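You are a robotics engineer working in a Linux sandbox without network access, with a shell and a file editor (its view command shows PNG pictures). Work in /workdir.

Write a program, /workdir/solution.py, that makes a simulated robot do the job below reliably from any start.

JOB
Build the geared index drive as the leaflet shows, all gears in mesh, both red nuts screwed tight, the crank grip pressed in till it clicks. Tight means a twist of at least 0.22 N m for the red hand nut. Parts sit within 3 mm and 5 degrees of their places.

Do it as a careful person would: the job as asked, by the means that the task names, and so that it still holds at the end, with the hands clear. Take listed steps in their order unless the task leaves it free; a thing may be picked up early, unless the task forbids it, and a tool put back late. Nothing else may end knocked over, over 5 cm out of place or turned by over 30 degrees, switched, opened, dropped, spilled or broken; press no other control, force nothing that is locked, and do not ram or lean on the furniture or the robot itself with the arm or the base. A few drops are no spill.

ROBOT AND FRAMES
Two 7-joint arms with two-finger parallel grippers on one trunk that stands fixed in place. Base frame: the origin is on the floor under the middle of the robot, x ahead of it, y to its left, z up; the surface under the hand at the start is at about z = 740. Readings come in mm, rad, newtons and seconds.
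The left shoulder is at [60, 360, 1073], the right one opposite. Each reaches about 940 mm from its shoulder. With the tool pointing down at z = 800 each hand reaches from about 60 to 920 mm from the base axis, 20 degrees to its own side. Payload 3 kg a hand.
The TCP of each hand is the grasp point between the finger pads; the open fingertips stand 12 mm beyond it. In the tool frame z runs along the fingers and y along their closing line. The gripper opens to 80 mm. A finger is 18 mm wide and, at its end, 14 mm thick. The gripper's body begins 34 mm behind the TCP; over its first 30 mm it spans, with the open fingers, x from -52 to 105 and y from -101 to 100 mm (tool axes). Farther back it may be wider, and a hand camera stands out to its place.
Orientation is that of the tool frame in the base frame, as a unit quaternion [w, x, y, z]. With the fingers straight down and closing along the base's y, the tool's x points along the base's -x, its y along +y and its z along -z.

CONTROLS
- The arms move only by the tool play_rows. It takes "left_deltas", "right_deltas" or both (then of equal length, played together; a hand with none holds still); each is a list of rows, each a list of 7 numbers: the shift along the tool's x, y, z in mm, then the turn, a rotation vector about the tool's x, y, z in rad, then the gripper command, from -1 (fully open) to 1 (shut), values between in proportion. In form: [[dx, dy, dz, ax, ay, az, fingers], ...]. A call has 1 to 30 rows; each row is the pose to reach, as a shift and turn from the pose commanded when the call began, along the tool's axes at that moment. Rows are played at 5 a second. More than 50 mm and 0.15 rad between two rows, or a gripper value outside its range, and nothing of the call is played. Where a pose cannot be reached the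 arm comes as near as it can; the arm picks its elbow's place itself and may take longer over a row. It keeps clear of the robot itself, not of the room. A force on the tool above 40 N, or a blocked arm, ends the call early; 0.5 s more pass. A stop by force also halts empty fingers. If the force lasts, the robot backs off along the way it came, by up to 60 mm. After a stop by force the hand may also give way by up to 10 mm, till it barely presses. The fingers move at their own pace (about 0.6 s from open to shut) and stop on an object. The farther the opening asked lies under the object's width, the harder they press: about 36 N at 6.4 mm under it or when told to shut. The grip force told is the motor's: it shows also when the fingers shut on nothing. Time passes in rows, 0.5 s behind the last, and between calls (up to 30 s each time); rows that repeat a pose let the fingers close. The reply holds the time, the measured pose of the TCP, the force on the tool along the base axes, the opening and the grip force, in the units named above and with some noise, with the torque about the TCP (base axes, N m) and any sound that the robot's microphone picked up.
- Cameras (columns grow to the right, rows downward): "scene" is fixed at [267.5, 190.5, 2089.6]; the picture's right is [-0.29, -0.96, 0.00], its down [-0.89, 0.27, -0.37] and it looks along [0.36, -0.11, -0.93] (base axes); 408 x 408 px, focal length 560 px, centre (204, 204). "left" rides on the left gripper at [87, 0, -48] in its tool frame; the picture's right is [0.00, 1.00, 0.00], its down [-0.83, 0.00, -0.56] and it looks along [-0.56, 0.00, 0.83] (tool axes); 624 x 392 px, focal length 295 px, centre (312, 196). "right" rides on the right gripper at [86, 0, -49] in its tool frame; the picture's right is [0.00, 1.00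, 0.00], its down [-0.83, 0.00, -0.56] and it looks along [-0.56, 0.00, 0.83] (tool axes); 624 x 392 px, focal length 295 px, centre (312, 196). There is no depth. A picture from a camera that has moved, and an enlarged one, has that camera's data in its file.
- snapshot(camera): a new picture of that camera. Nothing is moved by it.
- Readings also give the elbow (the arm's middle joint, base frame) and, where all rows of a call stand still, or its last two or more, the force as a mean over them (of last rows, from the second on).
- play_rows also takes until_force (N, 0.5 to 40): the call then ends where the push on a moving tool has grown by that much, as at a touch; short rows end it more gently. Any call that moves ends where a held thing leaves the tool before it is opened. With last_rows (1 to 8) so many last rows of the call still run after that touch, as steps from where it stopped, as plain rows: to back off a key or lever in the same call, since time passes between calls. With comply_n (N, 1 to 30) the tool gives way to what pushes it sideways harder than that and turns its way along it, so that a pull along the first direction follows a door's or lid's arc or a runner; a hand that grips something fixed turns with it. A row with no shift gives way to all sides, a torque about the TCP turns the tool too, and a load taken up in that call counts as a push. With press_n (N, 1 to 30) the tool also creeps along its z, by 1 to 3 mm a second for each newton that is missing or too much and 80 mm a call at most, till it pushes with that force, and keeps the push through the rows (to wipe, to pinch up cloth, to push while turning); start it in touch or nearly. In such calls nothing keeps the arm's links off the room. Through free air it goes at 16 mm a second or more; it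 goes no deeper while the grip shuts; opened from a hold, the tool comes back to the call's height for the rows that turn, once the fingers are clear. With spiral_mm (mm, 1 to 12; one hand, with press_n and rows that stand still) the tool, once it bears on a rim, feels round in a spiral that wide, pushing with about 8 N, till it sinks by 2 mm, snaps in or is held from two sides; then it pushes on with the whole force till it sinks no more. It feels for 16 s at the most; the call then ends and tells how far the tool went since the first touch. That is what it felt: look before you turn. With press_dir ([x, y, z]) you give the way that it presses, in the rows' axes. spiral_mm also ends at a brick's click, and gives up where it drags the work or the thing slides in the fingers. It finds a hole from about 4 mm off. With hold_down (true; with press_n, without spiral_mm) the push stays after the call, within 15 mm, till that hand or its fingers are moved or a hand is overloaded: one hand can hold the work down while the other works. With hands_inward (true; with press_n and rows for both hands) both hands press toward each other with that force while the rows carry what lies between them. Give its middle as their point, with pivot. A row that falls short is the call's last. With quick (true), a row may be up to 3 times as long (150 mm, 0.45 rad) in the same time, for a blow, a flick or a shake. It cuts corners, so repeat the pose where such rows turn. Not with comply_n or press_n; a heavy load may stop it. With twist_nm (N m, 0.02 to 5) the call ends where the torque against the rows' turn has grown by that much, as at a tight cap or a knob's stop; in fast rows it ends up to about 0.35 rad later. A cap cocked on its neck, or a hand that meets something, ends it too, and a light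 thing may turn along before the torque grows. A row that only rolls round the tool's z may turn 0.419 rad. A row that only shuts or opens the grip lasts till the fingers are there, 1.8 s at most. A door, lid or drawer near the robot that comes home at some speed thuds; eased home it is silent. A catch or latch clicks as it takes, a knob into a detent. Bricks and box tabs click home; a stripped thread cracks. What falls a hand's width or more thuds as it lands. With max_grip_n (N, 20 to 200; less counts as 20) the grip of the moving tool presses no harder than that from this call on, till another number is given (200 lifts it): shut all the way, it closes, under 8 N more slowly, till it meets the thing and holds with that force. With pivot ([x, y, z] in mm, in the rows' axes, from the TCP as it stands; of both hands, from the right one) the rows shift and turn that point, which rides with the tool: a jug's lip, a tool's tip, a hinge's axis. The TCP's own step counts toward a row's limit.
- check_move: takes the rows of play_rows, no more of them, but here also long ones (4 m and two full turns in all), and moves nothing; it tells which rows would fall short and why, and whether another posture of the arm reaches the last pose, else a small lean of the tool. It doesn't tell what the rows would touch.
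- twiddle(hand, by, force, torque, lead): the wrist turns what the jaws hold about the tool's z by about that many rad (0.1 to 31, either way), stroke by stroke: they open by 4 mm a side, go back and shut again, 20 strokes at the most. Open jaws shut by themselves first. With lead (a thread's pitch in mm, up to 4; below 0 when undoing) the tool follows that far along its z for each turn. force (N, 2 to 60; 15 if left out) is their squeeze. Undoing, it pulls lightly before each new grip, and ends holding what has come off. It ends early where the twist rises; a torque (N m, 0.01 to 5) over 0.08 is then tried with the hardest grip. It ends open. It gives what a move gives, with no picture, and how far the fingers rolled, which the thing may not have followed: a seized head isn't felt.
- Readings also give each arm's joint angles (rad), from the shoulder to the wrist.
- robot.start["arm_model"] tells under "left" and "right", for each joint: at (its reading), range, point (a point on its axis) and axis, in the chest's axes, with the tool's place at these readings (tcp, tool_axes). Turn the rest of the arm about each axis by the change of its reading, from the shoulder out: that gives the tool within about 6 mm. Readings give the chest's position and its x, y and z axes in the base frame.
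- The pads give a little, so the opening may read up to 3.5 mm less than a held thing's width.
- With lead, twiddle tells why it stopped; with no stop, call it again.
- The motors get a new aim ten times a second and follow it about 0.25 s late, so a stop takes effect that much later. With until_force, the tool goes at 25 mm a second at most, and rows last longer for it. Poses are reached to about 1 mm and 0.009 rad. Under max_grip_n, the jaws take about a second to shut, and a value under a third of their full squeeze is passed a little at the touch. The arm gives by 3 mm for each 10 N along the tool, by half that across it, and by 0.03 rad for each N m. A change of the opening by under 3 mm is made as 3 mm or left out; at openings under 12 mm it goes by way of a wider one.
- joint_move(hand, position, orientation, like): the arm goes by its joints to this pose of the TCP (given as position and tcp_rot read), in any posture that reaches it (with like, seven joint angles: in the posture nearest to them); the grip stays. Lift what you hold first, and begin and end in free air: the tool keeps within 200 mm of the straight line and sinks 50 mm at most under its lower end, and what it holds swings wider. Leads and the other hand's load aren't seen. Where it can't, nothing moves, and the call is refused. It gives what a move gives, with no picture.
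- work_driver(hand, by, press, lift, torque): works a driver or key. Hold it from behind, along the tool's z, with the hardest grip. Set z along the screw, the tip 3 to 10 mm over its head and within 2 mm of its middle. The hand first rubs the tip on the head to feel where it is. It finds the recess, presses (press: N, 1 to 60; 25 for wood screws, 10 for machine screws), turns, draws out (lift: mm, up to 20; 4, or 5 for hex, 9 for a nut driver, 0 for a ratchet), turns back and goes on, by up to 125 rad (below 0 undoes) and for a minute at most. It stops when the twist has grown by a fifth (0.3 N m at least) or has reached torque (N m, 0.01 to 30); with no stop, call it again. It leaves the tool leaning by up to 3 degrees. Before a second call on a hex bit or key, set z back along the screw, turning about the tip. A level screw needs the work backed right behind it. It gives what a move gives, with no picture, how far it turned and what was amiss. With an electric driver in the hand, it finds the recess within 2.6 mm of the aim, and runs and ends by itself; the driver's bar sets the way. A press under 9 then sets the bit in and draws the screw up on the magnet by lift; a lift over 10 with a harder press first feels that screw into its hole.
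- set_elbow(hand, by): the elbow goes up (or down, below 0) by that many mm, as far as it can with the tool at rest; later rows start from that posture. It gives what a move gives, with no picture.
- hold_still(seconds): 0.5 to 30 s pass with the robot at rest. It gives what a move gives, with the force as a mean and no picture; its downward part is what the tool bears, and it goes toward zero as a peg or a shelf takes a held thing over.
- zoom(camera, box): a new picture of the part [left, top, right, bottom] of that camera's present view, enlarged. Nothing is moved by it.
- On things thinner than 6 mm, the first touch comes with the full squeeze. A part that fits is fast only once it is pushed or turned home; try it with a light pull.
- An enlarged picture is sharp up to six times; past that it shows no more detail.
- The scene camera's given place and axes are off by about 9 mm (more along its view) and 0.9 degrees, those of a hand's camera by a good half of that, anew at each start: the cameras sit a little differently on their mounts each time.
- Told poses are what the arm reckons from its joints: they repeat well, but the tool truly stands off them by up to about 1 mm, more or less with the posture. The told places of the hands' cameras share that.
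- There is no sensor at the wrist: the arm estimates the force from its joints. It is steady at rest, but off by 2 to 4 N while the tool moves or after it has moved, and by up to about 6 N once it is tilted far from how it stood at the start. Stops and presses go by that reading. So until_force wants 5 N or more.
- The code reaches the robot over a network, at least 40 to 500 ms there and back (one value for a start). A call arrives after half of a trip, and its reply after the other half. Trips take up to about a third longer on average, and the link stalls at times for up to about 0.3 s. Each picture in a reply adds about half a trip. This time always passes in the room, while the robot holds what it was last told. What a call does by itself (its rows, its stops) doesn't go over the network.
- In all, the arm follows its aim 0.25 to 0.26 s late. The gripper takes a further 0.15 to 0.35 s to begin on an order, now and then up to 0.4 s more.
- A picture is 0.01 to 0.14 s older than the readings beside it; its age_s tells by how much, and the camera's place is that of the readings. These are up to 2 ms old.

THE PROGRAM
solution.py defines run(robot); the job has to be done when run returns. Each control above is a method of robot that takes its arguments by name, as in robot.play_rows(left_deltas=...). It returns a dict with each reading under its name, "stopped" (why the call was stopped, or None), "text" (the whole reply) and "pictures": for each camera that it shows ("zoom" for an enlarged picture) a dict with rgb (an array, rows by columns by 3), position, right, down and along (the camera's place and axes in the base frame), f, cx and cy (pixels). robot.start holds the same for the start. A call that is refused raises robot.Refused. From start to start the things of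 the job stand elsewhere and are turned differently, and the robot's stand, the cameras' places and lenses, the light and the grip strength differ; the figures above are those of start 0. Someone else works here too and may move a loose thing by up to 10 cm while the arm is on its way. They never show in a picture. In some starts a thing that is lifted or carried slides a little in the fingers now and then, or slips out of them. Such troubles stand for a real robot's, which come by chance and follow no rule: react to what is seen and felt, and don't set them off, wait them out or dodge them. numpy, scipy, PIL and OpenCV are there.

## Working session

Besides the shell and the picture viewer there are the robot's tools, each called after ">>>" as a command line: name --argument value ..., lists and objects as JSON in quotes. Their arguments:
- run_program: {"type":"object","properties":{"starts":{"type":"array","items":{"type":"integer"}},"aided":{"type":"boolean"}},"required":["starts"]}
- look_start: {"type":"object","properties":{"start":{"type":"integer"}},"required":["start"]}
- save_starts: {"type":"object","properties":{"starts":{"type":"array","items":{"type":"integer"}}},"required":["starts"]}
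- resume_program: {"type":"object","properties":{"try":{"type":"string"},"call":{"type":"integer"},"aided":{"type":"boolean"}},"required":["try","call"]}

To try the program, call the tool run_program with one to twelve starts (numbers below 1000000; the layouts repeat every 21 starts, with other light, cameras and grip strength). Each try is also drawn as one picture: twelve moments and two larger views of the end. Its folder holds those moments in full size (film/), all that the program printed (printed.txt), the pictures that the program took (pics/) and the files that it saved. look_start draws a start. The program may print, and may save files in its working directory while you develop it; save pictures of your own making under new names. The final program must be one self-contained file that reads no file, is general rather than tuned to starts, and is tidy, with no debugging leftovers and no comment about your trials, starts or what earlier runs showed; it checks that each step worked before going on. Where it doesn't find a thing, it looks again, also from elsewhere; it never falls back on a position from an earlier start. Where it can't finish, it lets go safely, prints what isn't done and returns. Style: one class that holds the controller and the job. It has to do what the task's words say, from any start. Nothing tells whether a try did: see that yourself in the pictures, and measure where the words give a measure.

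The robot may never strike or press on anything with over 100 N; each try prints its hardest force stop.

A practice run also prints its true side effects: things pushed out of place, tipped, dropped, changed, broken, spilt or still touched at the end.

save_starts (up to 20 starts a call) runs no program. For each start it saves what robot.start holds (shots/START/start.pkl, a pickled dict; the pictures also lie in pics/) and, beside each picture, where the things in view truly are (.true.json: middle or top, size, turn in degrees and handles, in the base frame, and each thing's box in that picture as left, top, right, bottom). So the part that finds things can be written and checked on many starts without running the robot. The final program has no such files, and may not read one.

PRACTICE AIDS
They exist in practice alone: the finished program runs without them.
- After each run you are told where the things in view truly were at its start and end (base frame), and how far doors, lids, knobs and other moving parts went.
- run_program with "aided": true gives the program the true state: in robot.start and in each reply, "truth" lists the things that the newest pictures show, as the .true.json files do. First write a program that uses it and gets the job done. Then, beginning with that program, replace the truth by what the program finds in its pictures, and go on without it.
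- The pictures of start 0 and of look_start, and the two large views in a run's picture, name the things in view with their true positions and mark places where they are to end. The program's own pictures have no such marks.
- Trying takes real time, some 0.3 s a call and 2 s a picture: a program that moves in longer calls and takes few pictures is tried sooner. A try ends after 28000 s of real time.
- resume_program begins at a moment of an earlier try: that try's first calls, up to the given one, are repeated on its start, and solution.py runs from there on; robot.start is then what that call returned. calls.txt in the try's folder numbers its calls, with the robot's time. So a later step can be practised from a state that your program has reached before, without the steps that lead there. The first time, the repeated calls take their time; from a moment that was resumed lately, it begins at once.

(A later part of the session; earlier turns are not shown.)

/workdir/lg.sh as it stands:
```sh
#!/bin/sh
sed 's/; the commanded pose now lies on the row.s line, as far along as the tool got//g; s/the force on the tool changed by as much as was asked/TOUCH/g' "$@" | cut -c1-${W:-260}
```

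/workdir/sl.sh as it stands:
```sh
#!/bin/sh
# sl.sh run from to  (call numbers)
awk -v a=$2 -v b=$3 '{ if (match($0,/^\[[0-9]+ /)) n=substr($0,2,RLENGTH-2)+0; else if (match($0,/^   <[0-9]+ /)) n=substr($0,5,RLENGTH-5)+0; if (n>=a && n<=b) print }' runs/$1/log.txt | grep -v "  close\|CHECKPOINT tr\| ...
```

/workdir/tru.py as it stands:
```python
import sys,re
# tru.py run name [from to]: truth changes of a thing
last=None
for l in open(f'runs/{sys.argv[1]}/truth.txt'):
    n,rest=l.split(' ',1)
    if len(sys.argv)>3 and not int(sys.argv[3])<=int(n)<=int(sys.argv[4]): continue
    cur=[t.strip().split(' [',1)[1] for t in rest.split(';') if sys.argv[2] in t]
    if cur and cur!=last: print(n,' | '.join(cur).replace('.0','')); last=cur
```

```bash
cd /workdir && for s in 63 64 65 66 67 68 69 70 71 72 73 84; do echo "== $s"; grep "INJECTED\|FOUND\|MISSED" runs/020_start$s/log.txt | sed 's/^\[\([0-9]*\) [0-9]*s\] */\1 /' | cut -c1-190 | uniq -f1 | grep -v INJECTED | head -14; done
```

```text
== 63
99 FOUND white spacer [697. 242. 745.] <697.1 241.5 741.2 yaw -67.5 lean 12.1> truth [([655.0, 321.0, 753.0], 0), ([695.0, 243.0, 744.0], 0)]
179 FOUND white spacer [667. 271. 745.] <667.9 271.2 741.1 yaw -162.7 lean 10.4> truth [([666.0, 272.0, 744.0], 0), ([750.0, 115.0, 762.0], 0)]
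312 FOUND crank gear [665.  86. 779.] <664.6 86.0 759.5 yaw 166.9 lean 0.0> truth [([664.0, 86.0, 778.0], 0)]
432 FOUND pillar [692. 265. 752.] <688.3 286.7 749.8 yaw -90.8 lean 83.1> truth [([692.0, 266.0, 749.0], 90), ([700.0, 397.0, 771.0], 0)]
460 FOUND pillar [604. 258. 805.] <590.6 254.3 787.5 yaw 68.6 lean 38.5> truth [([560.0, -4.0, 749.0], 90), ([700.0, 397.0, 771.0], 0)]
500 MISSED pillar truth [([560.0, -4.0, 749.0], 90), ([700.0, 397.0, 771.0], 0)]
546 FOUND pillar [560.  -4. 750.] <576.0 11.3 749.2 yaw -49.7 lean 87.7> truth [([560.0, -4.0, 749.0], 90), ([700.0, 397.0, 771.0], 0)]
574 FOUND pillar [576.   9. 763.] <576.1 9.5 740.8 yaw 83.2 lean 0.0> truth [([576.0, 9.0, 762.0], 0), ([700.0, 397.0, 771.0], 0)]
624 FOUND pillar [744.   3. 814.] <743.6 3.1 791.1 yaw -166.0 lean 0.0> truth [([751.0, 181.0, 780.0], 0), ([743.0, 3.0, 813.0], 0)]
== 64
99 FOUND white spacer [719. 158. 763.] <718.9 158.4 758.7 yaw -4.6 lean 0.0> truth [([564.0, 281.0, 753.0], 0), ([718.0, 157.0, 762.0], 0)]
227 FOUND crank gear [823. 319. 760.] <822.8 319.0 740.4 yaw -86.7 lean 0.0> truth [([823.0, 317.0, 760.0], 0)]
349 FOUND pillar [629. 278. 772.] <628.8 277.9 749.4 yaw 166.0 lean 0.0> truth [([628.0, 276.0, 771.0], 0), ([694.0, 256.0, 762.0], 0)]
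399 FOUND pillar [724. 170. 794.] <712.2 162.4 776.5 yaw 63.2 lean 40.1> truth [([749.0, 182.0, 781.0], 1), ([724.0, 169.0, 794.0], 39)]
465 FOUND bridge [841. 265. 747.] <840.9 264.8 740.6 yaw -77.6 lean 0.0> truth [([841.0, 263.0, 746.0], 0)]
544 FOUND nut [ 734. -138.  755.] <733.5 -137.6 764.8 yaw 3.5 lean 179.7> truth [([750.0, 116.0, 784.0], 0), ([733.0, -138.0, 749.0], 0), ([801.0, -212.0, 749.0], 0)]
573 FOUND nut [584.  83. 756.] <593.5 81.5 756.1 yaw 82.4 lean 91.6> truth [([750.0, 116.0, 784.0], 0), ([584.0, 82.0, 755.0], 90), ([801.0, -212.0, 749.0], 0)]
601 FOUND nut [576.  93. 750.] <575.9 93.2 740.7 yaw 134.5 lean 0.0> truth [([750.0, 116.0, 784.0], 0), ([575.0, 92.0, 749.0], 0), ([801.0, -212.0, 749.0], 0)]
662 FOUND nut [ 844. -228.  756.] <836.1 -222.9 755.0 yaw -119.7 lean 86.6> truth [([750.0, 115.0, 784.0], 0), ([749.0, 182.0, 824.0], 0), ([844.0, -228.0, 755.0], 90)]
690 FOUND nut [568.  92. 750.] <568.0 91.9 740.2 yaw 150.0 lean 0.0> truth [([750.0, 115.0, 784.0], 0), ([749.0, 182.0, 824.0], 0), ([568.0, 91.0, 749.0], 0)]
777 FOUND crank grip [761. 335. 751.] <759.8 355.4 750.4 yaw 179.6 lean 88.7> truth [([760.0, 334.0, 751.0], 91)]
825 FOUND crank grip [819. 300. 750.] <835.2 288.4 750.0 yaw 52.5 lean 89.6> truth [([818.0, 300.0, 751.0], 91)]
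853 FOUND crank grip [548.  25. 751.] <565.2 15.3 750.3 yaw -119.9 lean 88.6> truth [([546.0, 25.0, 751.0], 91)]
== 65
99 FOUND white spacer [600. 314. 754.] <600.5 313.9 750.0 yaw -29.1 lean 0.0> truth [([599.0, 314.0, 753.0], 0), ([600.0, 389.0, 753.0], 0)]
174 FOUND blue spacer [698. 189. 770.] <698.0 188.5 759.3 yaw 17.8 lean 0.0> truth [([697.0, 189.0, 768.0], 0)]
248 FOUND crank gear [759. 289. 759.] <762.6 273.1 770.3 yaw 102.4 lean 125.6> truth [([758.0, 289.0, 758.0], 125)]
275 FOUND crank gear [582.  33. 761.] <582.4 33.0 741.0 yaw 105.9 lean 0.0> truth [([581.0, 34.0, 760.0], 0)]
316 FOUND crank gear [550.  94. 761.] <550.1 94.4 741.0 yaw 106.8 lean 0.0> truth [([549.0, 95.0, 760.0], 0)]
338 FOUND crank gear [727. 188. 779.] <710.6 196.2 788.1 yaw 39.2 lean 117.6> truth [([725.0, 189.0, 778.0], 118)]
== 66
99 FOUND white spacer [605. 328. 753.] <604.8 328.1 749.0 yaw -21.6 lean 0.0> truth [([594.0, 294.0, 753.0], 0), ([605.0, 328.0, 753.0], 0)]
148 FOUND white spacer [661. 189. 762.] <660.8 189.1 758.2 yaw 47.2 lean 0.0> truth [([661.0, 189.0, 762.0], 0), ([750.0, 115.0, 762.0], 0)]
224 FOUND middle gear [ 684. -180.  752.] <684.0 -180.1 740.1 yaw 179.3 lean 0.0> truth [([685.0, -180.0, 752.0], 0)]
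290 FOUND crank gear [781. 265. 760.] <781.3 264.8 740.1 yaw 4.9 lean 0.0> truth [([782.0, 265.0, 760.0], 0)]
341 FOUND pinion [ 648. -214.  746.] <648.3 -214.2 740.3 yaw 0.3 lean 0.0> truth [([649.0, -214.0, 746.0], 0)]
447 FOUND pillar [742. -22. 813.] <742.0 -21.8 790.6 yaw 107.7 lean 0.0> truth [([750.0, 182.0, 780.0], 0), ([743.0, -21.0, 813.0], 0)]
607 FOUND nut [646. -22. 773.] <646.1 -22.2 782.6 yaw 176.4 lean 176.9> truth [([749.0, 114.0, 784.0], 0), ([646.0, -22.0, 767.0], 0), ([781.0, -158.0, 749.0], 0)]
636 FOUND nut [578.  76. 755.] <582.3 68.0 754.8 yaw 29.3 lean 90.9> truth [([749.0, 114.0, 784.0], 0), ([578.0, 77.0, 755.0], 90), ([781.0, -158.0, 749.0], 0)]
670 FOUND nut [570.  86. 749.] <569.8 85.7 739.9 yaw -19.6 lean 0.0> truth [([749.0, 114.0, 784.0], 0), ([571.0, 86.0, 749.0], 0), ([781.0, -158.0, 749.0], 0)]
== 67
99 FOUND white spacer [692. 192. 762.] <691.8 191.9 758.1 yaw 0.9 lean 0.0> truth [([692.0, 191.0, 762.0], 0), ([603.0, 369.0, 753.0], 0)]
148 MISSED white spacer truth [([750.0, 115.0, 762.0], 0), ([617.0, 329.0, 753.0], 0)]
195 FOUND white spacer [ 923. -127.  752.] <919.9 -126.6 749.3 yaw 127.4 lean 52.1> truth [([750.0, 115.0, 762.0], 0), ([617.0, 329.0, 753.0], 0)]
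== 68
125 FOUND white spacer [629. 345. 753.] <629.3 345.5 749.2 yaw -28.3 lean 0.0> truth [([750.0, 115.0, 762.0], 0), ([630.0, 345.0, 753.0], 0)]
226 FOUND crank gear [793. 276. 761.] <793.4 276.2 740.7 yaw 165.4 lean 0.0> truth [([794.0, 276.0, 760.0], 0)]
277 FOUND pinion [ 694. -307.  746.] <694.1 -307.0 740.3 yaw -37.0 lean 0.0> truth [([695.0, -307.0, 746.0], 0)]
397 FOUND pillar [679. 371. 771.] <679.5 371.2 749.0 yaw 119.0 lean 0.0> truth [([750.0, 182.0, 780.0], 0), ([680.0, 371.0, 771.0], 0)]
505 FOUND nut [571. 100. 750.] <571.0 100.1 740.2 yaw 7.3 lean 0.0> truth [([750.0, 114.0, 784.0], 0), ([725.0, -175.0, 749.0], 0), ([572.0, 100.0, 749.0], 0)]
== 69
99 FOUND white spacer [666. 274. 753.] <666.2 273.9 749.3 yaw -65.3 lean 0.0> truth [([667.0, 274.0, 753.0], 0), ([655.0, 333.0, 753.0], 0)]
148 FOUND white spacer [659. 308. 753.] <658.8 308.1 749.3 yaw -62.3 lean 0.0> truth [([750.0, 114.0, 762.0], 0), ([660.0, 308.0, 753.0], 0)]
225 MISSED middle gear truth [([718.0, -55.0, 808.0], 56)]
== 70
179 FOUND middle gear [ 679. -173.  752.] <679.4 -173.1 739.9 yaw -165.4 lean 0.0> truth [([679.0, -174.0, 752.0], 0)]
258 FOUND pinion [ 591. -161.  746.] <591.3 -160.7 739.7 yaw 175.5 lean 0.0> truth [([591.0, -161.0, 746.0], 0)]
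362 FOUND pillar [735.  -5. 813.] <734.7 -4.9 790.4 yaw -46.4 lean 0.0> truth [([749.0, 181.0, 780.0], 0), ([735.0, -6.0, 813.0], 0)]
453 FOUND nut [590.  -5. 755.] <597.7 0.2 755.0 yaw 120.0 lean 91.4> truth [([750.0, 115.0, 784.0], 0), ([590.0, -6.0, 755.0], 90), ([874.0, -136.0, 749.0], 0)]
482 FOUND nut [573.  10. 755.] <572.9 10.4 764.8 yaw -58.7 lean 179.3> truth [([750.0, 115.0, 784.0], 0), ([573.0, 10.0, 749.0], 0), ([874.0, -136.0, 749.0], 0)]
543 FOUND nut [589.  22. 755.] <598.5 21.4 755.1 yaw -92.0 lean 90.8> truth [([750.0, 115.0, 784.0], 0), ([589.0, 21.0, 755.0], 90), ([874.0, -136.0, 749.0], 0)]
573 FOUND nut [571.  12. 749.] <571.4 11.8 739.5 yaw -176.5 lean 0.0> truth [([750.0, 115.0, 784.0], 0), ([572.0, 11.0, 749.0], 0), ([874.0, -136.0, 749.0], 0)]
634 MISSED nut truth [([749.0, 114.0, 784.0], 0), ([749.0, 182.0, 824.0], 0), ([483.0, -539.0, 981.0], 14)]
== 71
99 FOUND white spacer [646. 304. 753.] <645.9 303.6 749.1 yaw -166.6 lean 0.0> truth [([617.0, 318.0, 753.0], 0), ([645.0, 304.0, 753.0], 0)]
154 FOUND white spacer [625. 296. 753.] <625.0 296.1 749.1 yaw 173.5 lean 0.0> truth [([624.0, 297.0, 753.0], 0), ([751.0, 115.0, 762.0], 0)]
203 FOUND blue spacer [662. 253. 751.] <662.2 253.2 740.3 yaw 113.4 lean 0.0> truth [([662.0, 254.0, 750.0], 0)]
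307 FOUND pinion [ 682. -305.  747.] <681.6 -304.8 740.6 yaw -175.8 lean 0.0> truth [([681.0, -304.0, 746.0], 0)]
494 FOUND nut [607. -46. 756.] <616.1 -43.3 756.2 yaw -70.3 lean 91.2> truth [([751.0, 114.0, 784.0], 0), ([820.0, -181.0, 749.0], 0), ([607.0, -46.0, 755.0], 90)]
523 FOUND nut [579.   5. 755.] <579.4 5.0 764.9 yaw -21.0 lean 179.0> truth [([751.0, 114.0, 784.0], 0), ([820.0, -181.0, 749.0], 0), ([579.0, 6.0, 749.0], 0)]
583 FOUND nut [589.  17. 755.] <599.0 17.3 755.6 yaw -88.8 lean 91.2> truth [([751.0, 114.0, 784.0], 0), ([820.0, -181.0, 749.0], 0), ([589.0, 18.0, 755.0], 90)]
611 FOUND nut [575.   8. 756.] <575.4 8.4 765.3 yaw -176.6 lean 179.3> truth [([751.0, 114.0, 784.0], 0), ([820.0, -181.0, 749.0], 0), ([575.0, 9.0, 749.0], 0)]
639 FOUND nut [589.  13. 756.] <598.4 10.5 756.3 yaw 74.6 lean 91.8> truth [([751.0, 114.0, 784.0], 0), ([820.0, -181.0, 749.0], 0), ([589.0, 14.0, 755.0], 90)]
670 FOUND nut [576.   7. 748.] <575.6 6.5 738.9 yaw 179.1 lean 0.0> truth [([751.0, 114.0, 784.0], 0), ([820.0, -181.0, 749.0], 0), ([575.0, 7.0, 749.0], 0)]
726 FOUND nut [ 820. -182.  750.] <820.2 -181.6 740.3 yaw -23.6 lean 0.0> truth [([750.0, 115.0, 784.0], 0), ([820.0, -181.0, 749.0], 0), ([749.0, 181.0, 824.0], 0)]
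== 72
99 FOUND white spacer [609. 363. 752.] <609.1 362.8 748.4 yaw 139.4 lean 0.0> truth [([627.0, 318.0, 753.0], 0), ([610.0, 363.0, 753.0], 180)]
139 FOUND white spacer [637. 351. 752.] <637.0 351.3 748.4 yaw -5.9 lean 0.0> truth [([627.0, 318.0, 753.0], 0), ([638.0, 351.0, 753.0], 180)]
188 FOUND white spacer [659. 204. 761.] <659.3 204.4 757.3 yaw 56.7 lean 0.0> truth [([660.0, 205.0, 762.0], 0), ([750.0, 115.0, 762.0], 180)]
237 FOUND blue spacer [648. 342. 759.] <648.1 342.1 748.4 yaw 45.6 lean 0.0> truth [([649.0, 343.0, 759.0], 0)]
287 MISSED middle gear truth [([722.0, 63.0, 809.0], 90)]
== 73
99 FOUND white spacer [675. 305. 753.] <674.8 304.8 749.2 yaw 163.9 lean 0.0> truth [([668.0, 274.0, 753.0], 0), ([675.0, 304.0, 753.0], 0)]
174 FOUND blue spacer [698. 287. 760.] <697.1 276.5 759.5 yaw 172.3 lean 89.7> truth [([699.0, 286.0, 760.0], 90)]
200 FOUND blue spacer [571.  10. 751.] <571.6 20.5 750.7 yaw 2.7 lean 88.4> truth [([572.0, 10.0, 751.0], 90)]
228 FOUND blue spacer [576.  10. 751.] <575.6 9.8 740.2 yaw 176.4 lean 0.0> truth []
268 FOUND blue spacer [546. -36. 751.] <545.7 -36.0 740.2 yaw 177.9 lean 0.0> truth [([546.0, -36.0, 750.0], 180)]
315 FOUND middle gear [ 660. -146.  752.] <660.5 -146.3 740.3 yaw -180.0 lean 0.0> truth [([660.0, -147.0, 752.0], 0)]
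393 FOUND pinion [ 599. -100.  746.] <599.5 -99.6 740.3 yaw 142.1 lean 0.0> truth [([599.0, -100.0, 746.0], 0)]
497 FOUND pillar [ 701. -144.  749.] <699.3 -121.6 749.1 yaw 4.6 lean 89.9> truth [([750.0, 182.0, 780.0], 0), ([700.0, -144.0, 749.0], 90)]
525 FOUND pillar [574.  11. 763.] <574.0 11.0 740.0 yaw 14.7 lean 0.0> truth [([750.0, 182.0, 780.0], 0), ([574.0, 10.0, 762.0], 0)]
578 FOUND crank arm [608.  80. 746.] <608.3 80.4 740.0 yaw -92.1 lean 0.0> truth [([609.0, 80.0, 746.0], 0)]
699 FOUND nut [ 802. -303.  749.] <802.2 -302.5 758.5 yaw -115.4 lean 179.1> truth [([749.0, 116.0, 784.0], 0), ([749.0, 183.0, 824.0], 0), ([801.0, -302.0, 749.0], 180)]
729 FOUND nut [575.  19. 755.] <568.3 12.5 754.7 yaw -48.9 lean 87.8> truth [([749.0, 116.0, 784.0], 0), ([749.0, 183.0, 824.0], 0), ([576.0, 18.0, 755.0], 90)]
755 FOUND nut [572.  15. 749.] <571.5 15.4 740.0 yaw 178.2 lean 0.0> truth [([749.0, 116.0, 784.0], 0), ([749.0, 183.0, 824.0], 0), ([572.0, 15.0, 749.0], 0)]
842 FOUND crank grip [754. 499. 749.] <762.5 517.3 748.9 yaw -25.9 lean 88.8> truth [([753.0, 497.0, 751.0], 91)]
== 84
99 FOUND white spacer [690. 242. 744.] <690.4 241.5 740.1 yaw 67.1 lean 0.0> truth [([691.0, 242.0, 744.0], 0), ([637.0, 378.0, 753.0], 0)]
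146 FOUND white spacer [611.  81. 744.] <611.3 80.5 740.1 yaw -23.8 lean 0.0> truth [([611.0, 81.0, 744.0], 0), ([637.0, 378.0, 753.0], 0)]
179 FOUND white spacer [749. 113. 766.] <749.1 112.7 762.4 yaw -148.8 lean 0.0> truth [([749.0, 113.0, 766.0], 2), ([637.0, 378.0, 753.0], 0)]
224 FOUND white spacer [749. 113. 766.] <748.9 112.7 762.4 yaw 11.6 lean 0.0> truth [([749.0, 113.0, 766.0], 2), ([637.0, 378.0, 753.0], 0)]
317 FOUND blue spacer [694. 202. 771.] <694.0 202.3 760.4 yaw -159.8 lean 0.0> truth [([694.0, 203.0, 769.0], 2)]
415 FOUND blue spacer [731.  72. 774.] <730.9 71.9 763.2 yaw -91.8 lean 0.0> truth [([731.0, 72.0, 774.0], 2)]
488 FOUND blue spacer [576.  10. 750.] <576.4 10.2 739.8 yaw -160.2 lean 0.0> truth [([576.0, 11.0, 750.0], 0)]
```

```bash
cd /workdir && ./sl.sh 020_start84 86 260 | head -70; awk '$1>=99 && $1<=112' runs/020_start84/trace.txt | cut -c1-150; python3 tru.py 020_start84 "drive base" | head -20
```

```text
[86 173s]  INJECTED white spacer <707.5 206.3 818.3 yaw -16.6 lean 0.1>
!! Trouble: the white spacer slipped out of the fingers
[98 192s] o002 tumbled white spacer 0.76 <690.6 241.5 740.7 yaw 67.1 lean 3.8> spot [690.56 241.97 744.1 ] known False
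[99 192s]  FOUND white spacer [690. 242. 744.] <690.4 241.5 740.1 yaw 67.1 lean 0.0> truth [([691.0, 242.0, 744.0], 0), ([637.0, 378.0, 753.0], 0)]
[99 192s]  ferry white spacer 23.51 23.51 left -38 <690.2 243.2 757.1 yaw -82.9 lean 142.0>
[102 224s] o003 relocate white spacer 0.88 <690.4 241.9 741.1 yaw 67.0 lean 0.0>
[107 230s]  gripped 3.51 22.60 33.80 [0.3, 0.6, 2.6]
[108 231s]  rest <574.9 9.5 740.1 yaw -90.1 lean 0.0>
   <109 play_rows> stopped in row 19 (left hand): the held thing left the tool; the commanded pose is now the measured one []
!! Trouble: the white spacer slipped out of the fingers
[145 324s] o004 tumbled white spacer 0.77 <611.6 80.4 740.5 yaw -23.8 lean 4.7> spot [611.1   80.37 744.1 ] known False
[146 324s]  FOUND white spacer [611.  81. 744.] <611.3 80.5 740.1 yaw -23.8 lean 0.0> truth [([611.0, 81.0, 744.0], 0), ([637.0, 378.0, 753.0], 0)]
[146 324s]  direct white spacer 16.30 left 0 <611.3 80.5 754.1 yaw -173.8 lean 180.0>
[149 351s] o005 relocate white spacer 0.96 <610.8 80.9 741.1 yaw -23.7 lean 0.0>
[154 356s]  gripped 2.93 22.60 33.70 [-0.2, 0.1, 1.2]
[159 363s] o006 base 0.88 0.85 <730.1 69.6 758.6 yaw -90.2 lean 0.1>
[162 367s] o007 hold white spacer 0.88 <750.3 114.0 827.2 yaw -60.0 lean 0.4> moved [-0.2   0.06  0.08] [ 0.06  0.28 -0.  ] width 22.60
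[166 370s]  lined up [ 0.32  0.5  54.44] [-0.11 -0.03 -0.3 ] short 8
   <167 play_rows> stopped in row 7 (left hand): TOUCH []
[167 373s]  lowered [-0.28  0.3  50.84] [-0.1, 0.1, 0.5] [-0.04, 0.05, -0.11]
   <168 play_rows> None ['the left tool went since the first touch: [-1.5, -1.0, -0.3]']
!! Trouble: the white spacer slipped out of the fingers
[178 410s] o008 tumbled white spacer 0.89 <749.2 112.5 762.4 yaw -148.8 lean 3.1> spot [750.   115.02 762.55] known False
[179 410s]  FOUND white spacer [749. 113. 766.] <749.1 112.7 762.4 yaw -148.8 lean 0.0> truth [([749.0, 113.0, 766.0], 2), ([637.0, 378.0, 753.0], 0)]
[179 410s]  direct white spacer 20.16 left 12 <748.9 112.5 778.0 yaw -148.8 lean 168.0>
[182 443s] o009 relocate white spacer 0.79 <748.7 112.8 762.7 yaw -148.9 lean 0.0>
[187 449s]  gripped 2.67 22.40 34.10 [-0.4, -1.0, 3.8]
[192 456s] o010 base 0.55 0.47 <729.3 69.5 758.5 yaw -90.1 lean 0.1>
[195 459s] o011 hold white spacer 0.90 <750.4 113.7 827.7 yaw -90.2 lean 2.6> moved [ 0.03 -0.72 -0.24] [ 1.65  1.57 -0.  ] width 22.40
[199 464s]  lined up [ 0.04 -0.54 55.46] [ 0.21 -0.01  0.04] short 12
[201 469s]  lowered [-0.16 -1.24 12.36] [-1.5, -2.9, 0.8] [-0.02, 0.08, 0.07]
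[205 473s] o012 fitted white spacer 0.84 <748.9 112.9 762.3 yaw -105.1 lean 0.0> local <-43.5 19.5 3.8 yaw -15.0 lean 0.0>
[209 478s] o013 fitted white spacer 0.85 <748.5 112.9 762.8 yaw -104.6 lean 0.0> local <-43.5 19.2 4.3 yaw -14.5 lean 0.0>
[213 482s] o014 fitted white spacer 0.86 <748.6 113.4 763.6 yaw -104.2 lean 0.0> local <-44.0 19.3 5.1 yaw -14.1 lean 0.0>
!! Trouble: the white spacer isn't seated
[223 499s] o015 tumbled white spacer 0.92 <749.0 112.5 762.4 yaw 11.6 lean 2.7> spot [750.12 114.89 762.51] known False
[224 499s]  FOUND white spacer [749. 113. 766.] <748.9 112.7 762.4 yaw 11.6 lean 0.0> truth [([749.0, 113.0, 766.0], 2), ([637.0, 378.0, 753.0], 0)]
[224 499s]  direct white spacer 19.94 left -12 <749.1 112.5 778.0 yaw 131.6 lean 168.0>
[227 530s] o016 relocate white spacer 0.85 <749.0 113.1 763.0 yaw 11.4 lean 0.0>
[232 535s]  gripped 3.40 22.60 34.10 [-0.3, -1.5, 4.1]
!! Trouble: the base doesn't show clearly
[254 588s] o017 base 0.52 0.46 <728.8 68.9 760.1 yaw -90.0 lean 0.0>
[257 591s] o018 hold white spacer 0.87 <748.5 114.0 828.4 yaw 15.0 lean 1.7> moved [ 0.22 -0.34  0.17] [ 0.8  -1.43  0.  ] width 22.60
100 play_rows left 223.0 [690.1, 243.2, 786.2] F [-0.5, 0.2, 1.8] M [0.04, -0.08, -0.04] w 31.2 0.2 q [0.014, 0.721, 0.066, 1.834, 1.012, 0.738, 0.932
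101 hold_still right 224.2 [488.7, -530.0, 1002.5] F [0.9, 1.3, -0.1] M [-0.11, 0.06, 0.0] w 80.1 0.2 q [-0.101, -0.173, -0.276, 2.45, -0.056, 0.859, 
103 play_rows left 225.2 [690.2, 243.8, 779.2] F [-0.9, 1.0, 1.4] M [-0.01, -0.11, -0.06] w 31.2 0.2 q [0.016, 0.735, 0.068, 1.831, 1.016, 0.723, 0.92
104 play_rows left 226.4 [689.9, 243.5, 768.0] F [-0.2, 1.7, 2.3] M [-0.08, -0.14, -0.02] w 31.2 0.1 q [0.014, 0.761, 0.073, 1.82, 1.025, 0.714, 0.906
105 play_rows left 227.4 [690.5, 243.2, 761.6] F [0.4, 1.5, 2.3] M [-0.22, 0.03, -0.13] w 31.2 0.0 q [0.012, 0.777, 0.075, 1.81, 1.028, 0.709, 0.901] 
106 play_rows left 228.6 [690.7, 243.3, 758.5] F [0.2, 0.7, 4.0] M [0.04, 0.0, 0.08] w 31.2 0.1 q [0.01, 0.784, 0.077, 1.805, 1.03, 0.707, 0.897] (3, 
107 play_rows left 229.8 [690.6, 243.3, 758.4] F [0.3, 0.6, 2.6] M [0.08, -0.03, 0.09] w 22.6 33.8 q [0.01, 0.785, 0.077, 1.805, 1.03, 0.707, 0.897] (
108 play_rows left 231.2 [690.4, 243.5, 780.3] F [0.9, 0.0, 0.1] M [-0.17, 0.09, -0.27] w 22.6 34.0 q [0.016, 0.735, 0.07, 1.829, 1.012, 0.726, 0.925]
109 play_rows left 240.0 [603.0, 63.9, 795.3] F [0.8, -1.9, -0.3] M [0.22, 0.08, 0.13] w 0.0 25.8 q [0.386, 1.031, 0.15, 1.159, -0.063, 1.613, 0.12] (
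110 play_rows left 243.0 [602.5, 63.7, 890.4] F [-0.2, -2.9, -1.9] M [0.35, 0.22, -0.34] w 0.0 26.1 q [0.377, 0.88, 0.161, 1.178, -0.047, 1.742, 0.127
111 play_rows left 245.6 [540.0, 70.1, 972.6] F [-0.5, -0.8, 0.4] M [0.04, 0.04, -0.04] w 79.6 0.2 q [0.396, 0.157, 0.148, 2.142, -0.021, 0.845, 0.552
112 hold_still right 246.8 [488.8, -529.8, 1002.6] F [0.8, 2.2, -1.5] M [-0.16, 0.09, 0.02] w 80.1 0.1 q [-0.101, -0.175, -0.276, 2.45, -0.056, 0.859,
4 730, 70, 785] y-90 t0
172 729, 69, 791] y-90 t2
191 729, 68, 791] y-90 t2
205 729, 69, 791] y-90 t2
236 729, 68, 791] y-90 t2
267 729, 69, 791] y-90 t2
```

View /workdir/runs/020_start84/film.png

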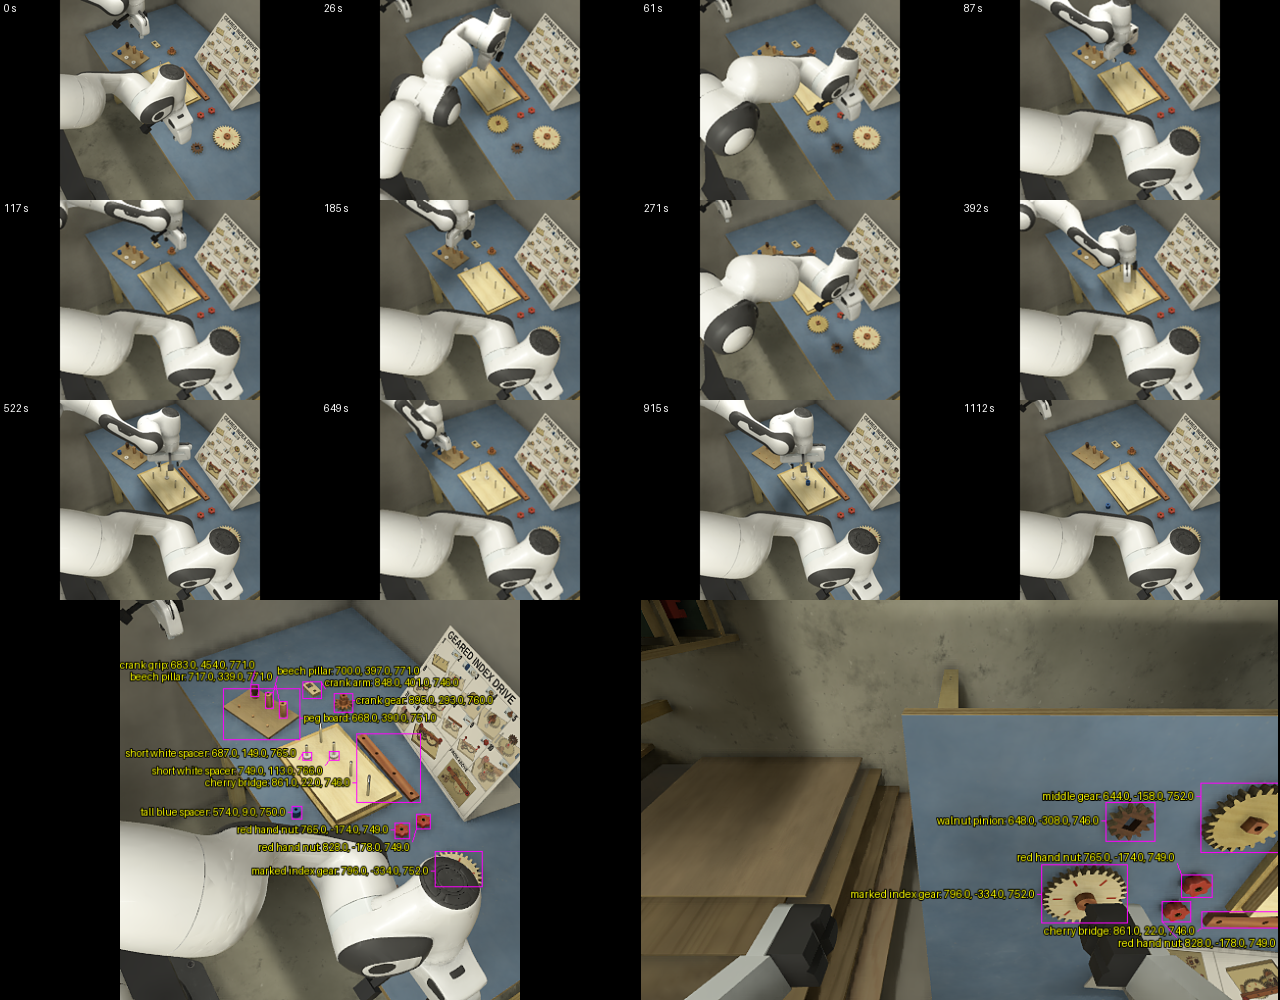

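```bash
cd /workdir && awk '$1>=160 && $1<=172' runs/020_start84/trace.txt | sed 's/q \[[^]]*\]//' | cut -c1-230; grep "^16[0-9]\|^17[0-9]" runs/020_start84/truth.txt | cut -c1-400; ls runs/020_start84/pics | grep png | awk -F_ '$1>=155 && $1<=180'; grep -h "<16[78] " runs/020_start84/log.txt
```

```text
160 play_rows left 365.4 [749.9, 114.5, 842.1] F [0.8, 0.1, 1.2] M [0.0, -0.03, 0.03] w 22.6 33.9  (5, [-0.26, -0.52, 2.72, 0.0, -0.0, 0.0, 1.0]) {} 
161 hold_still right 366.6 [489.5, -529.8, 1003.4] F [0.3, 1.2, -0.9] M [-0.11, 0.01, 0.0] w 80.1 0.0   {'seconds': 0.6} 
163 play_rows left 368.0 [749.8, 114.3, 838.3] F [0.2, 0.2, 0.9] M [-0.1, 0.02, -0.06] w 22.6 33.8  (1, [0.03, 0.43, 4.64, 0.0, -0.01, 0.0, 1.0]) {} 
164 play_rows left 368.8 [750.4, 115.5, 832.2] F [-1.3, -0.5, 1.3] M [-0.07, -0.15, -0.1] w 22.6 34.3  (1, [0.06, 0.68, 5.74, -0.0, 0.0, 0.0, 1.0]) {} 
165 play_rows left 369.6 [749.9, 114.7, 830.0] F [0.1, 1.1, 0.9] M [-0.26, 0.05, -0.16] w 22.6 34.8  (1, [-0.07, -0.65, 2.14, -0.0, 0.0, 0.0, 1.0]) {} 
166 play_rows left 370.4 [750.5, 115.4, 828.0] F [-0.3, -0.1, 1.0] M [-0.02, 0.05, -0.03] w 22.6 33.8  (1, [-0.09, 0.3, 1.94, -0.0, 0.0, 0.0, 1.0]) {} 
167 play_rows left 372.8 [749.9, 115.2, 824.4] F [-0.1, 0.1, 0.5] M [-0.04, 0.05, -0.11] w 22.6 34.2  (7, [0.04, 0.0, 6.0, -0.0, 0.0, 0.0, 1.0]) {'until_force': 7} stopped in row 7 (left hand): the force on the tool changed by as 
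168 play_rows left 391.7 [748.9, 113.8, 793.6] F [6.3, 9.4, 6.3] M [-0.37, 0.17, -0.09] w 7.8 34.3  (3, [0.0, 0.0, 0.0, 0.0, 0.0, 0.0, 1.0]) {'press_n': 8, 'press_dir': [0.006315608432276147, 0.00033197941727641875, 0.999980001239
169 play_rows left 395.0 [746.3, 109.6, 885.1] F [-0.4, -0.4, -7.5] M [0.42, -0.15, -0.18] w 7.8 33.8  (13, [-1.6, 0.05, -96.94, 0.0, 0.0, 0.0, 1.0]) {} 
170 play_rows left 397.4 [690.5, 113.6, 935.5] F [0.1, -0.2, 0.3] M [0.03, 0.03, -0.06] w 80.1 0.0  (9, [48.65, -26.38, -49.85, -0.01, 0.01, -0.55, -1.0]) {} 
171 hold_still right 398.6 [489.4, -529.8, 1003.4] F [0.3, 0.6, -4.0] M [0.0, 0.01, 0.05] w 80.1 0.1   {'seconds': 0.6} 
162 short white spacer [750.0, 114.0, 831.0] y99 t0; middle gear [644.0, -158.0, 752.0] y-103 t0; crank gear [895.0, 293.0, 760.0] y-98 t0; walnut pinion [648.0, -308.0, 746.0] y-109 t0; marked index gear [796.0, -334.0, 752.0] y-88 t0; cherry bridge [861.0, 22.0, 746.0] y-91 t0; crank arm [848.0, 401.0, 746.0] y-87 t0; red hand nut [765.0, -174.0, 749.0] y-60 t0; red hand nut [828.0, -178.0, 749.
172 short white spacer [749.0, 113.0, 766.0] y85 t2; middle gear [644.0, -158.0, 752.0] y-103 t0; crank gear [895.0, 293.0, 760.0] y-98 t0; walnut pinion [648.0, -308.0, 746.0] y-109 t0; marked index gear [796.0, -334.0, 752.0] y-88 t0; beech pillar [717.0, 339.0, 771.0] y-73 t0; cherry bridge [861.0, 22.0, 746.0] y-91 t0; crank arm [848.0, 401.0, 746.0] y-87 t0; red hand nut [765.0, -174.0, 749.0
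175 short white spacer [749.0, 113.0, 766.0] y85 t2; middle gear [644.0, -158.0, 752.0] y-103 t0; crank gear [895.0, 293.0, 760.0] y-98 t0; walnut pinion [648.0, -308.0, 746.0] y-109 t0; marked index gear [796.0, -334.0, 752.0] y-88 t0; cherry bridge [861.0, 22.0, 746.0] y-91 t0; crank arm [848.0, 401.0, 746.0] y-87 t0; red hand nut [765.0, -174.0, 749.0] y-60 t0; red hand nut [828.0, -178.0, 749.
178 short white spacer [749.0, 113.0, 766.0] y85 t2; short white spacer [637.0, 378.0, 753.0] y-73 t0; tall blue spacer [620.0, 436.0, 759.0] y-73 t0; middle gear [644.0, -158.0, 752.0] y-103 t0; crank gear [895.0, 293.0, 760.0] y-98 t0; walnut pinion [648.0, -308.0, 746.0] y-109 t0; marked index gear [796.0, -334.0, 752.0] y-88 t0; beech pillar [717.0, 339.0, 771.0] y-73 t0; beech pillar [700.0, 
179 short white spacer [749.0, 113.0, 766.0] y85 t2; short white spacer [637.0, 378.0, 753.0] y-73 t0; tall blue spacer [620.0, 436.0, 759.0] y-73 t0; middle gear [644.0, -158.0, 752.0] y-103 t0; crank gear [895.0, 293.0, 760.0] y-98 t0; walnut pinion [648.0, -308.0, 746.0] y-109 t0; marked index gear [796.0, -334.0, 752.0] y-88 t0; beech pillar [717.0, 339.0, 771.0] y-73 t0; beech pillar [700.0, 
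157_right.png
160_right.png
165_left.png
168_left.png
171_left.png
172_scene.png
175_zoom.png
   <167 play_rows> stopped in row 7 (left hand): the force on the tool changed by as much as was asked; the commanded pose now lies on the row's line, as far along as the tool got []
   <168 play_rows> None ['the left tool went since the first touch: [-1.5, -1.0, -0.3]']
```

```bash
cd /workdir && python3 tru.py 020_start73 "crank gear" | tail -5;  python3 tru.py 020_start73 "crank arm" | tail -6; ./sl.sh 020_start73 800 870; python3 tru.py 020_start64 "crank gear" | tail -5;  python3 tru.py 020_start64 "crank arm" | tail -6; ./sl.sh 020_start64 735 900
```

```text
358 688, 151, 837] y-83 t1
369 688, 151, 786] y-104 t0
674 687, 152, 786] y-104 t0
791 687, 151, 786] y-104 t0
819 686, 151, 786] y-104 t0
4 808, 411, 746] y-90 t0
571 609, 80, 746] y-93 t0
806 691, 165, 857] y76 t0
809 689, 164, 830] y76 t0
819 689, 164, 800] y76 t5
[801 2102s]  gripped 2.95 57.30 32.70 [-1.9, 1.0, 0.9]
[806 2113s] o091 fitted crank gear 0.83 <686.5 151.7 766.4 yaw 75.9 lean 0.0> local <-80.3 -43.9 7.8 yaw 165.9 lean 0.0>
[809 2117s] o092 hold crank arm 0.75 <689.7 164.7 823.7 yaw 75.8 lean 0.1> moved [0.03 0.22 0.26] [-0.05  0.17  0.1 ] width 57.30
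[813 2121s]  lined up [-0.51 -0.72 14.06] [ 0.06 -0.06 -0.07] short 0
[815 2125s]  lowered [ 0.09 -0.52 -0.84] [-0.6, 1.0, 0.6] [-0.23, -0.04, 0.1]
[819 2129s] o093 fitted crank arm 0.61 <689.1 164.4 793.8 yaw 80.2 lean 0.0> local <-93.0 -41.3 35.2 yaw 170.2 lean 0.0>
[819 2129s]  CHECKPOINT ck13 real 4853s
[819 2129s]  direct crank grip 0.16 left 0 <726.0 398.4 786.2 yaw 179.9 lean 180.0>
[822 2135s] o094 relocate crank grip 0.80 <726.4 398.1 750.0 yaw -0.5 lean 0.0>
[827 2142s]  gripped 3.26 19.50 33.50 [-1.5, -0.1, 0.3]
[829 2146s]  INJECTED crank grip <719.2 350.8 780.3 yaw -2.3 lean 0.4>
!! Trouble: the crank grip slipped out of the fingers
[841 2167s] o095 tumbled crank grip 0.94 <762.5 517.3 748.9 yaw -25.9 lean 88.8> spot [751.21 492.59 750.62] known False
[842 2167s]  FOUND crank grip [754. 499. 749.] <762.5 517.3 748.9 yaw -25.9 lean 88.8> truth [([753.0, 497.0, 751.0], 91)]
[842 2167s]  ferry crank grip 94.58 34.58 left -86 <747.8 486.9 757.4 yaw -115.8 lean 177.2>
[845 2186s] o096 relocate crank grip 0.88 <761.7 517.0 751.1 yaw -24.3 lean 90.6>
[850 2193s]  gripped 2.85 19.50 33.40 [-1.7, -0.1, 1.0]
[851 2194s]  rest <575.4 11.4 751.0 yaw -128.7 lean 90.0>
[855 2202s] o097 hold crank grip 0.81 <575.1 12.8 772.8 yaw -128.8 lean 90.0> moved [ 0.65  0.22 -0.14] [-0.02 -0.08 -0.  ] width 19.50
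[868 2225s] o098 tumbled crank grip 0.93 <573.7 10.8 749.7 yaw 52.0 lean 88.5> spot [556.21  22.59 745.62] known False
[869 2225s]  FOUND crank grip [558.  23. 750.] <573.7 10.8 749.7 yaw 52.0 lean 88.5> truth [([557.0, 23.0, 751.0], 91)]
[869 2225s]  direct crank grip 35.47 right 54 <541.5 36.2 757.5 yaw -38.4 lean 145.5>
411 687, 151, 786] y-72 t0
637 686, 151, 786] y-73 t0
726 687, 150, 786] y-73 t0
754 688, 150, 786] y-73 t0
889 688, 150, 786] y-136 t0
439 575, 11, 765] y-30 t2
448 574, 11, 746] y-31 t0
740 683, 163, 853] y105 t0
743 683, 163, 826] y107 t0
754 684, 162, 800] y107 t4
889 697, 159, 801] y44 t8
[735 1788s]  gripped 2.67 57.20 37.70 [0.5, -1.2, -0.5]
[740 1797s] o083 fitted crank gear 0.79 <687.9 151.3 766.8 yaw -73.0 lean 0.0> local <-80.5 -41.9 8.3 yaw 17.2 lean 0.0>
[744 1800s] o084 hold crank arm 0.81 <684.2 164.5 820.0 yaw 107.1 lean 0.4> moved [-0.5   0.06  3.6 ] [ 0.01  0.31 -0.12] width 57.00
[748 1807s]  lined up [ 0.82 -0.39 15.03] [ 0.   -0.2   0.18] short 0
[750 1810s]  lowered [ 0.82 -0.79 -0.07] [0.3, -0.9, 1.4] [-0.02, 0.27, 0.14]
[754 1814s] o085 fitted crank arm 0.60 <684.4 163.8 794.4 yaw 110.7 lean 0.0> local <-93.0 -45.5 35.9 yaw -159.1 lean 0.0>
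[754 1814s]  CHECKPOINT ck13 real 4763s
[754 1814s]  direct crank grip 0.19 left 0 <638.8 397.8 786.7 yaw 180.0 lean 180.0>
[757 1819s] o086 relocate crank grip 0.76 <638.9 397.4 750.5 yaw -0.2 lean 0.0>
[762 1824s]  gripped 3.41 19.60 37.90 [0.6, -0.6, -0.6]
[764 1828s]  INJECTED crank grip <656.2 301.0 780.4 yaw -4.2 lean 0.3>
!! Trouble: the crank grip slipped out of the fingers
[776 1847s] o087 tumbled crank grip 0.95 <759.8 355.4 750.4 yaw 179.6 lean 88.7> spot [761.5  335.92 750.5 ] known False
[777 1847s]  FOUND crank grip [761. 335. 751.] <759.8 355.4 750.4 yaw 179.6 lean 88.7> truth [([760.0, 334.0, 751.0], 91)]
[777 1847s]  direct crank grip 33.36 left 54 <761.5 314.4 758.0 yaw 92.4 lean 145.3>
[781 1871s] o088 relocate crank grip 0.99 <759.5 355.3 750.8 yaw -175.8 lean 90.1>
[786 1876s]  gripped 2.98 19.20 37.60 [-0.1, -0.2, -1.0]
   <788 play_rows> stopped in row 10 (left hand): the held thing left the tool; the commanded pose is now the measured one []
!! Trouble: the crank grip slipped out of the fingers
[824 1948s] o089 tumbled crank grip 0.97 <835.2 288.4 750.0 yaw 52.5 lean 89.6> spot [821.5  300.92 745.5 ] known False
[825 1948s]  FOUND crank grip [819. 300. 750.] <835.2 288.4 750.0 yaw 52.5 lean 89.6> truth [([818.0, 300.0, 751.0], 91)]
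[825 1948s]  ferry crank grip 93.27 33.27 left -86 <808.1 308.9 758.1 yaw 142.9 lean 176.4>
[828 1967s] o090 relocate crank grip 0.92 <835.1 288.1 751.4 yaw 53.3 lean 91.0>
[833 1972s]  gripped 2.91 19.40 38.50 [0.3, -0.4, -0.1]
[834 1974s]  rest <574.6 10.7 750.7 yaw 60.1 lean 90.0>
[839 1982s] o091 hold crank grip 0.58 <583.3 6.6 774.1 yaw 68.7 lean 99.0> moved [-9.27  0.54  0.09] [-0.61 -8.87  0.04] width 19.20
[852 2003s] o092 tumbled crank grip 0.96 <565.2 15.3 750.3 yaw -119.9 lean 88.6> spot [546.5   25.92 750.5 ] known False
[853 2003s]  FOUND crank grip [548.  25. 751.] <565.2 15.3 750.3 yaw -119.9 lean 88.6> truth [([546.0, 25.0, 751.0], 91)]
[853 2003s]  direct crank grip 33.58 right 46 <528.6 36.1 757.2 yaw -29.7 lean 137.4>
[858 2024s] o093 relocate crank grip 0.98 <564.2 15.3 750.7 yaw -119.9 lean 90.1>
[863 2029s]  gripped 3.29 19.20 38.20 [-2.7, -1.2, 4.5]
[868 2039s] o094 fitted crank arm 0.52 <683.8 160.7 793.9 yaw 115.3 lean 0.0> local <-89.9 -46.1 35.4 yaw -154.5 lean 0.0>
[871 2042s] o095 hold crank grip 0.94 <677.1 176.7 822.7 yaw 115.8 lean 0.5> moved [0.25 0.78 0.63] [-0.52 -0.21  0.01] width 19.20
[875 2045s]  lined up [-0.26  0.86 12.73] [-0.23  0.02 -0.01] short 0
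   <877 play_rows> stopped in row 4 (right hand): TOUCH []
[877 2049s]  lowered [-0.56  1.56  7.23] [-2.6, 0.8, 4.7] [0.1, 0.13, 0.01]
   <878 play_rows> stopped in row 3 (right hand): it sank and bears again, or is held from two sides; the commanded pose is now the measured one ['the right tool went since the first touch: [3.5, -3.9
[878 2060s]  eased 0 [ 3.04 -2.54  1.03] <675.0 169.6 840.7 yaw -144.0 lean 134.0> [-0.9, -0.6, 3.8]
[879 2063s]  pressed 13 <675.2 170.4 822.6 yaw -144.1 lean 133.5> -17.07 [-0.4, -2.0, 7.3]
[880 2066s]  pressed 16 <675.3 172.1 820.4 yaw -143.7 lean 132.9> -19.27 [-2.6, 1.3, 16.0]
[881 2069s]  pressed 20 <675.7 172.1 820.2 yaw -143.7 lean 132.8> -19.47 [0.3, 1.5, 20.0]
[882 2073s]  pressed 25 <676.3 172.0 820.1 yaw -143.3 lean 132.6> -19.57 [0.8, 0.3, 23.9]
   <883 play_rows> stopped in row 7 (right hand): the force on the tool passed its limit at 40 N (the readings are from after the stop); the commanded pose is now the measured one []
[883 2074s]  pressed 30 <676.3 174.8 819.1 yaw -137.0 lean 133.0> -20.57 [-2.9, -1.8, 5.4]
[884 2078s]  pressed 30 <676.6 175.8 817.7 yaw -136.9 lean 131.9> -21.97 [-6.2, -3.1, 29.8]
!! Trouble: the crank grip didn't click
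[889 2086s] o096 fitted crank arm 0.05 <684.2 160.1 793.9 yaw 115.1 lean 0.0> local <-89.3 -45.7 35.4 yaw -154.7 lean 0.0>
!! Trouble: the crank arm doesn't show clearly
[893 2091s] o097 fitted crank arm 0.04 <684.1 159.9 793.8 yaw 115.0 lean 0.0> local <-89.1 -45.8 35.3 yaw -154.8 lean 0.0>
!! Trouble: the crank arm doesn't show clearly
```

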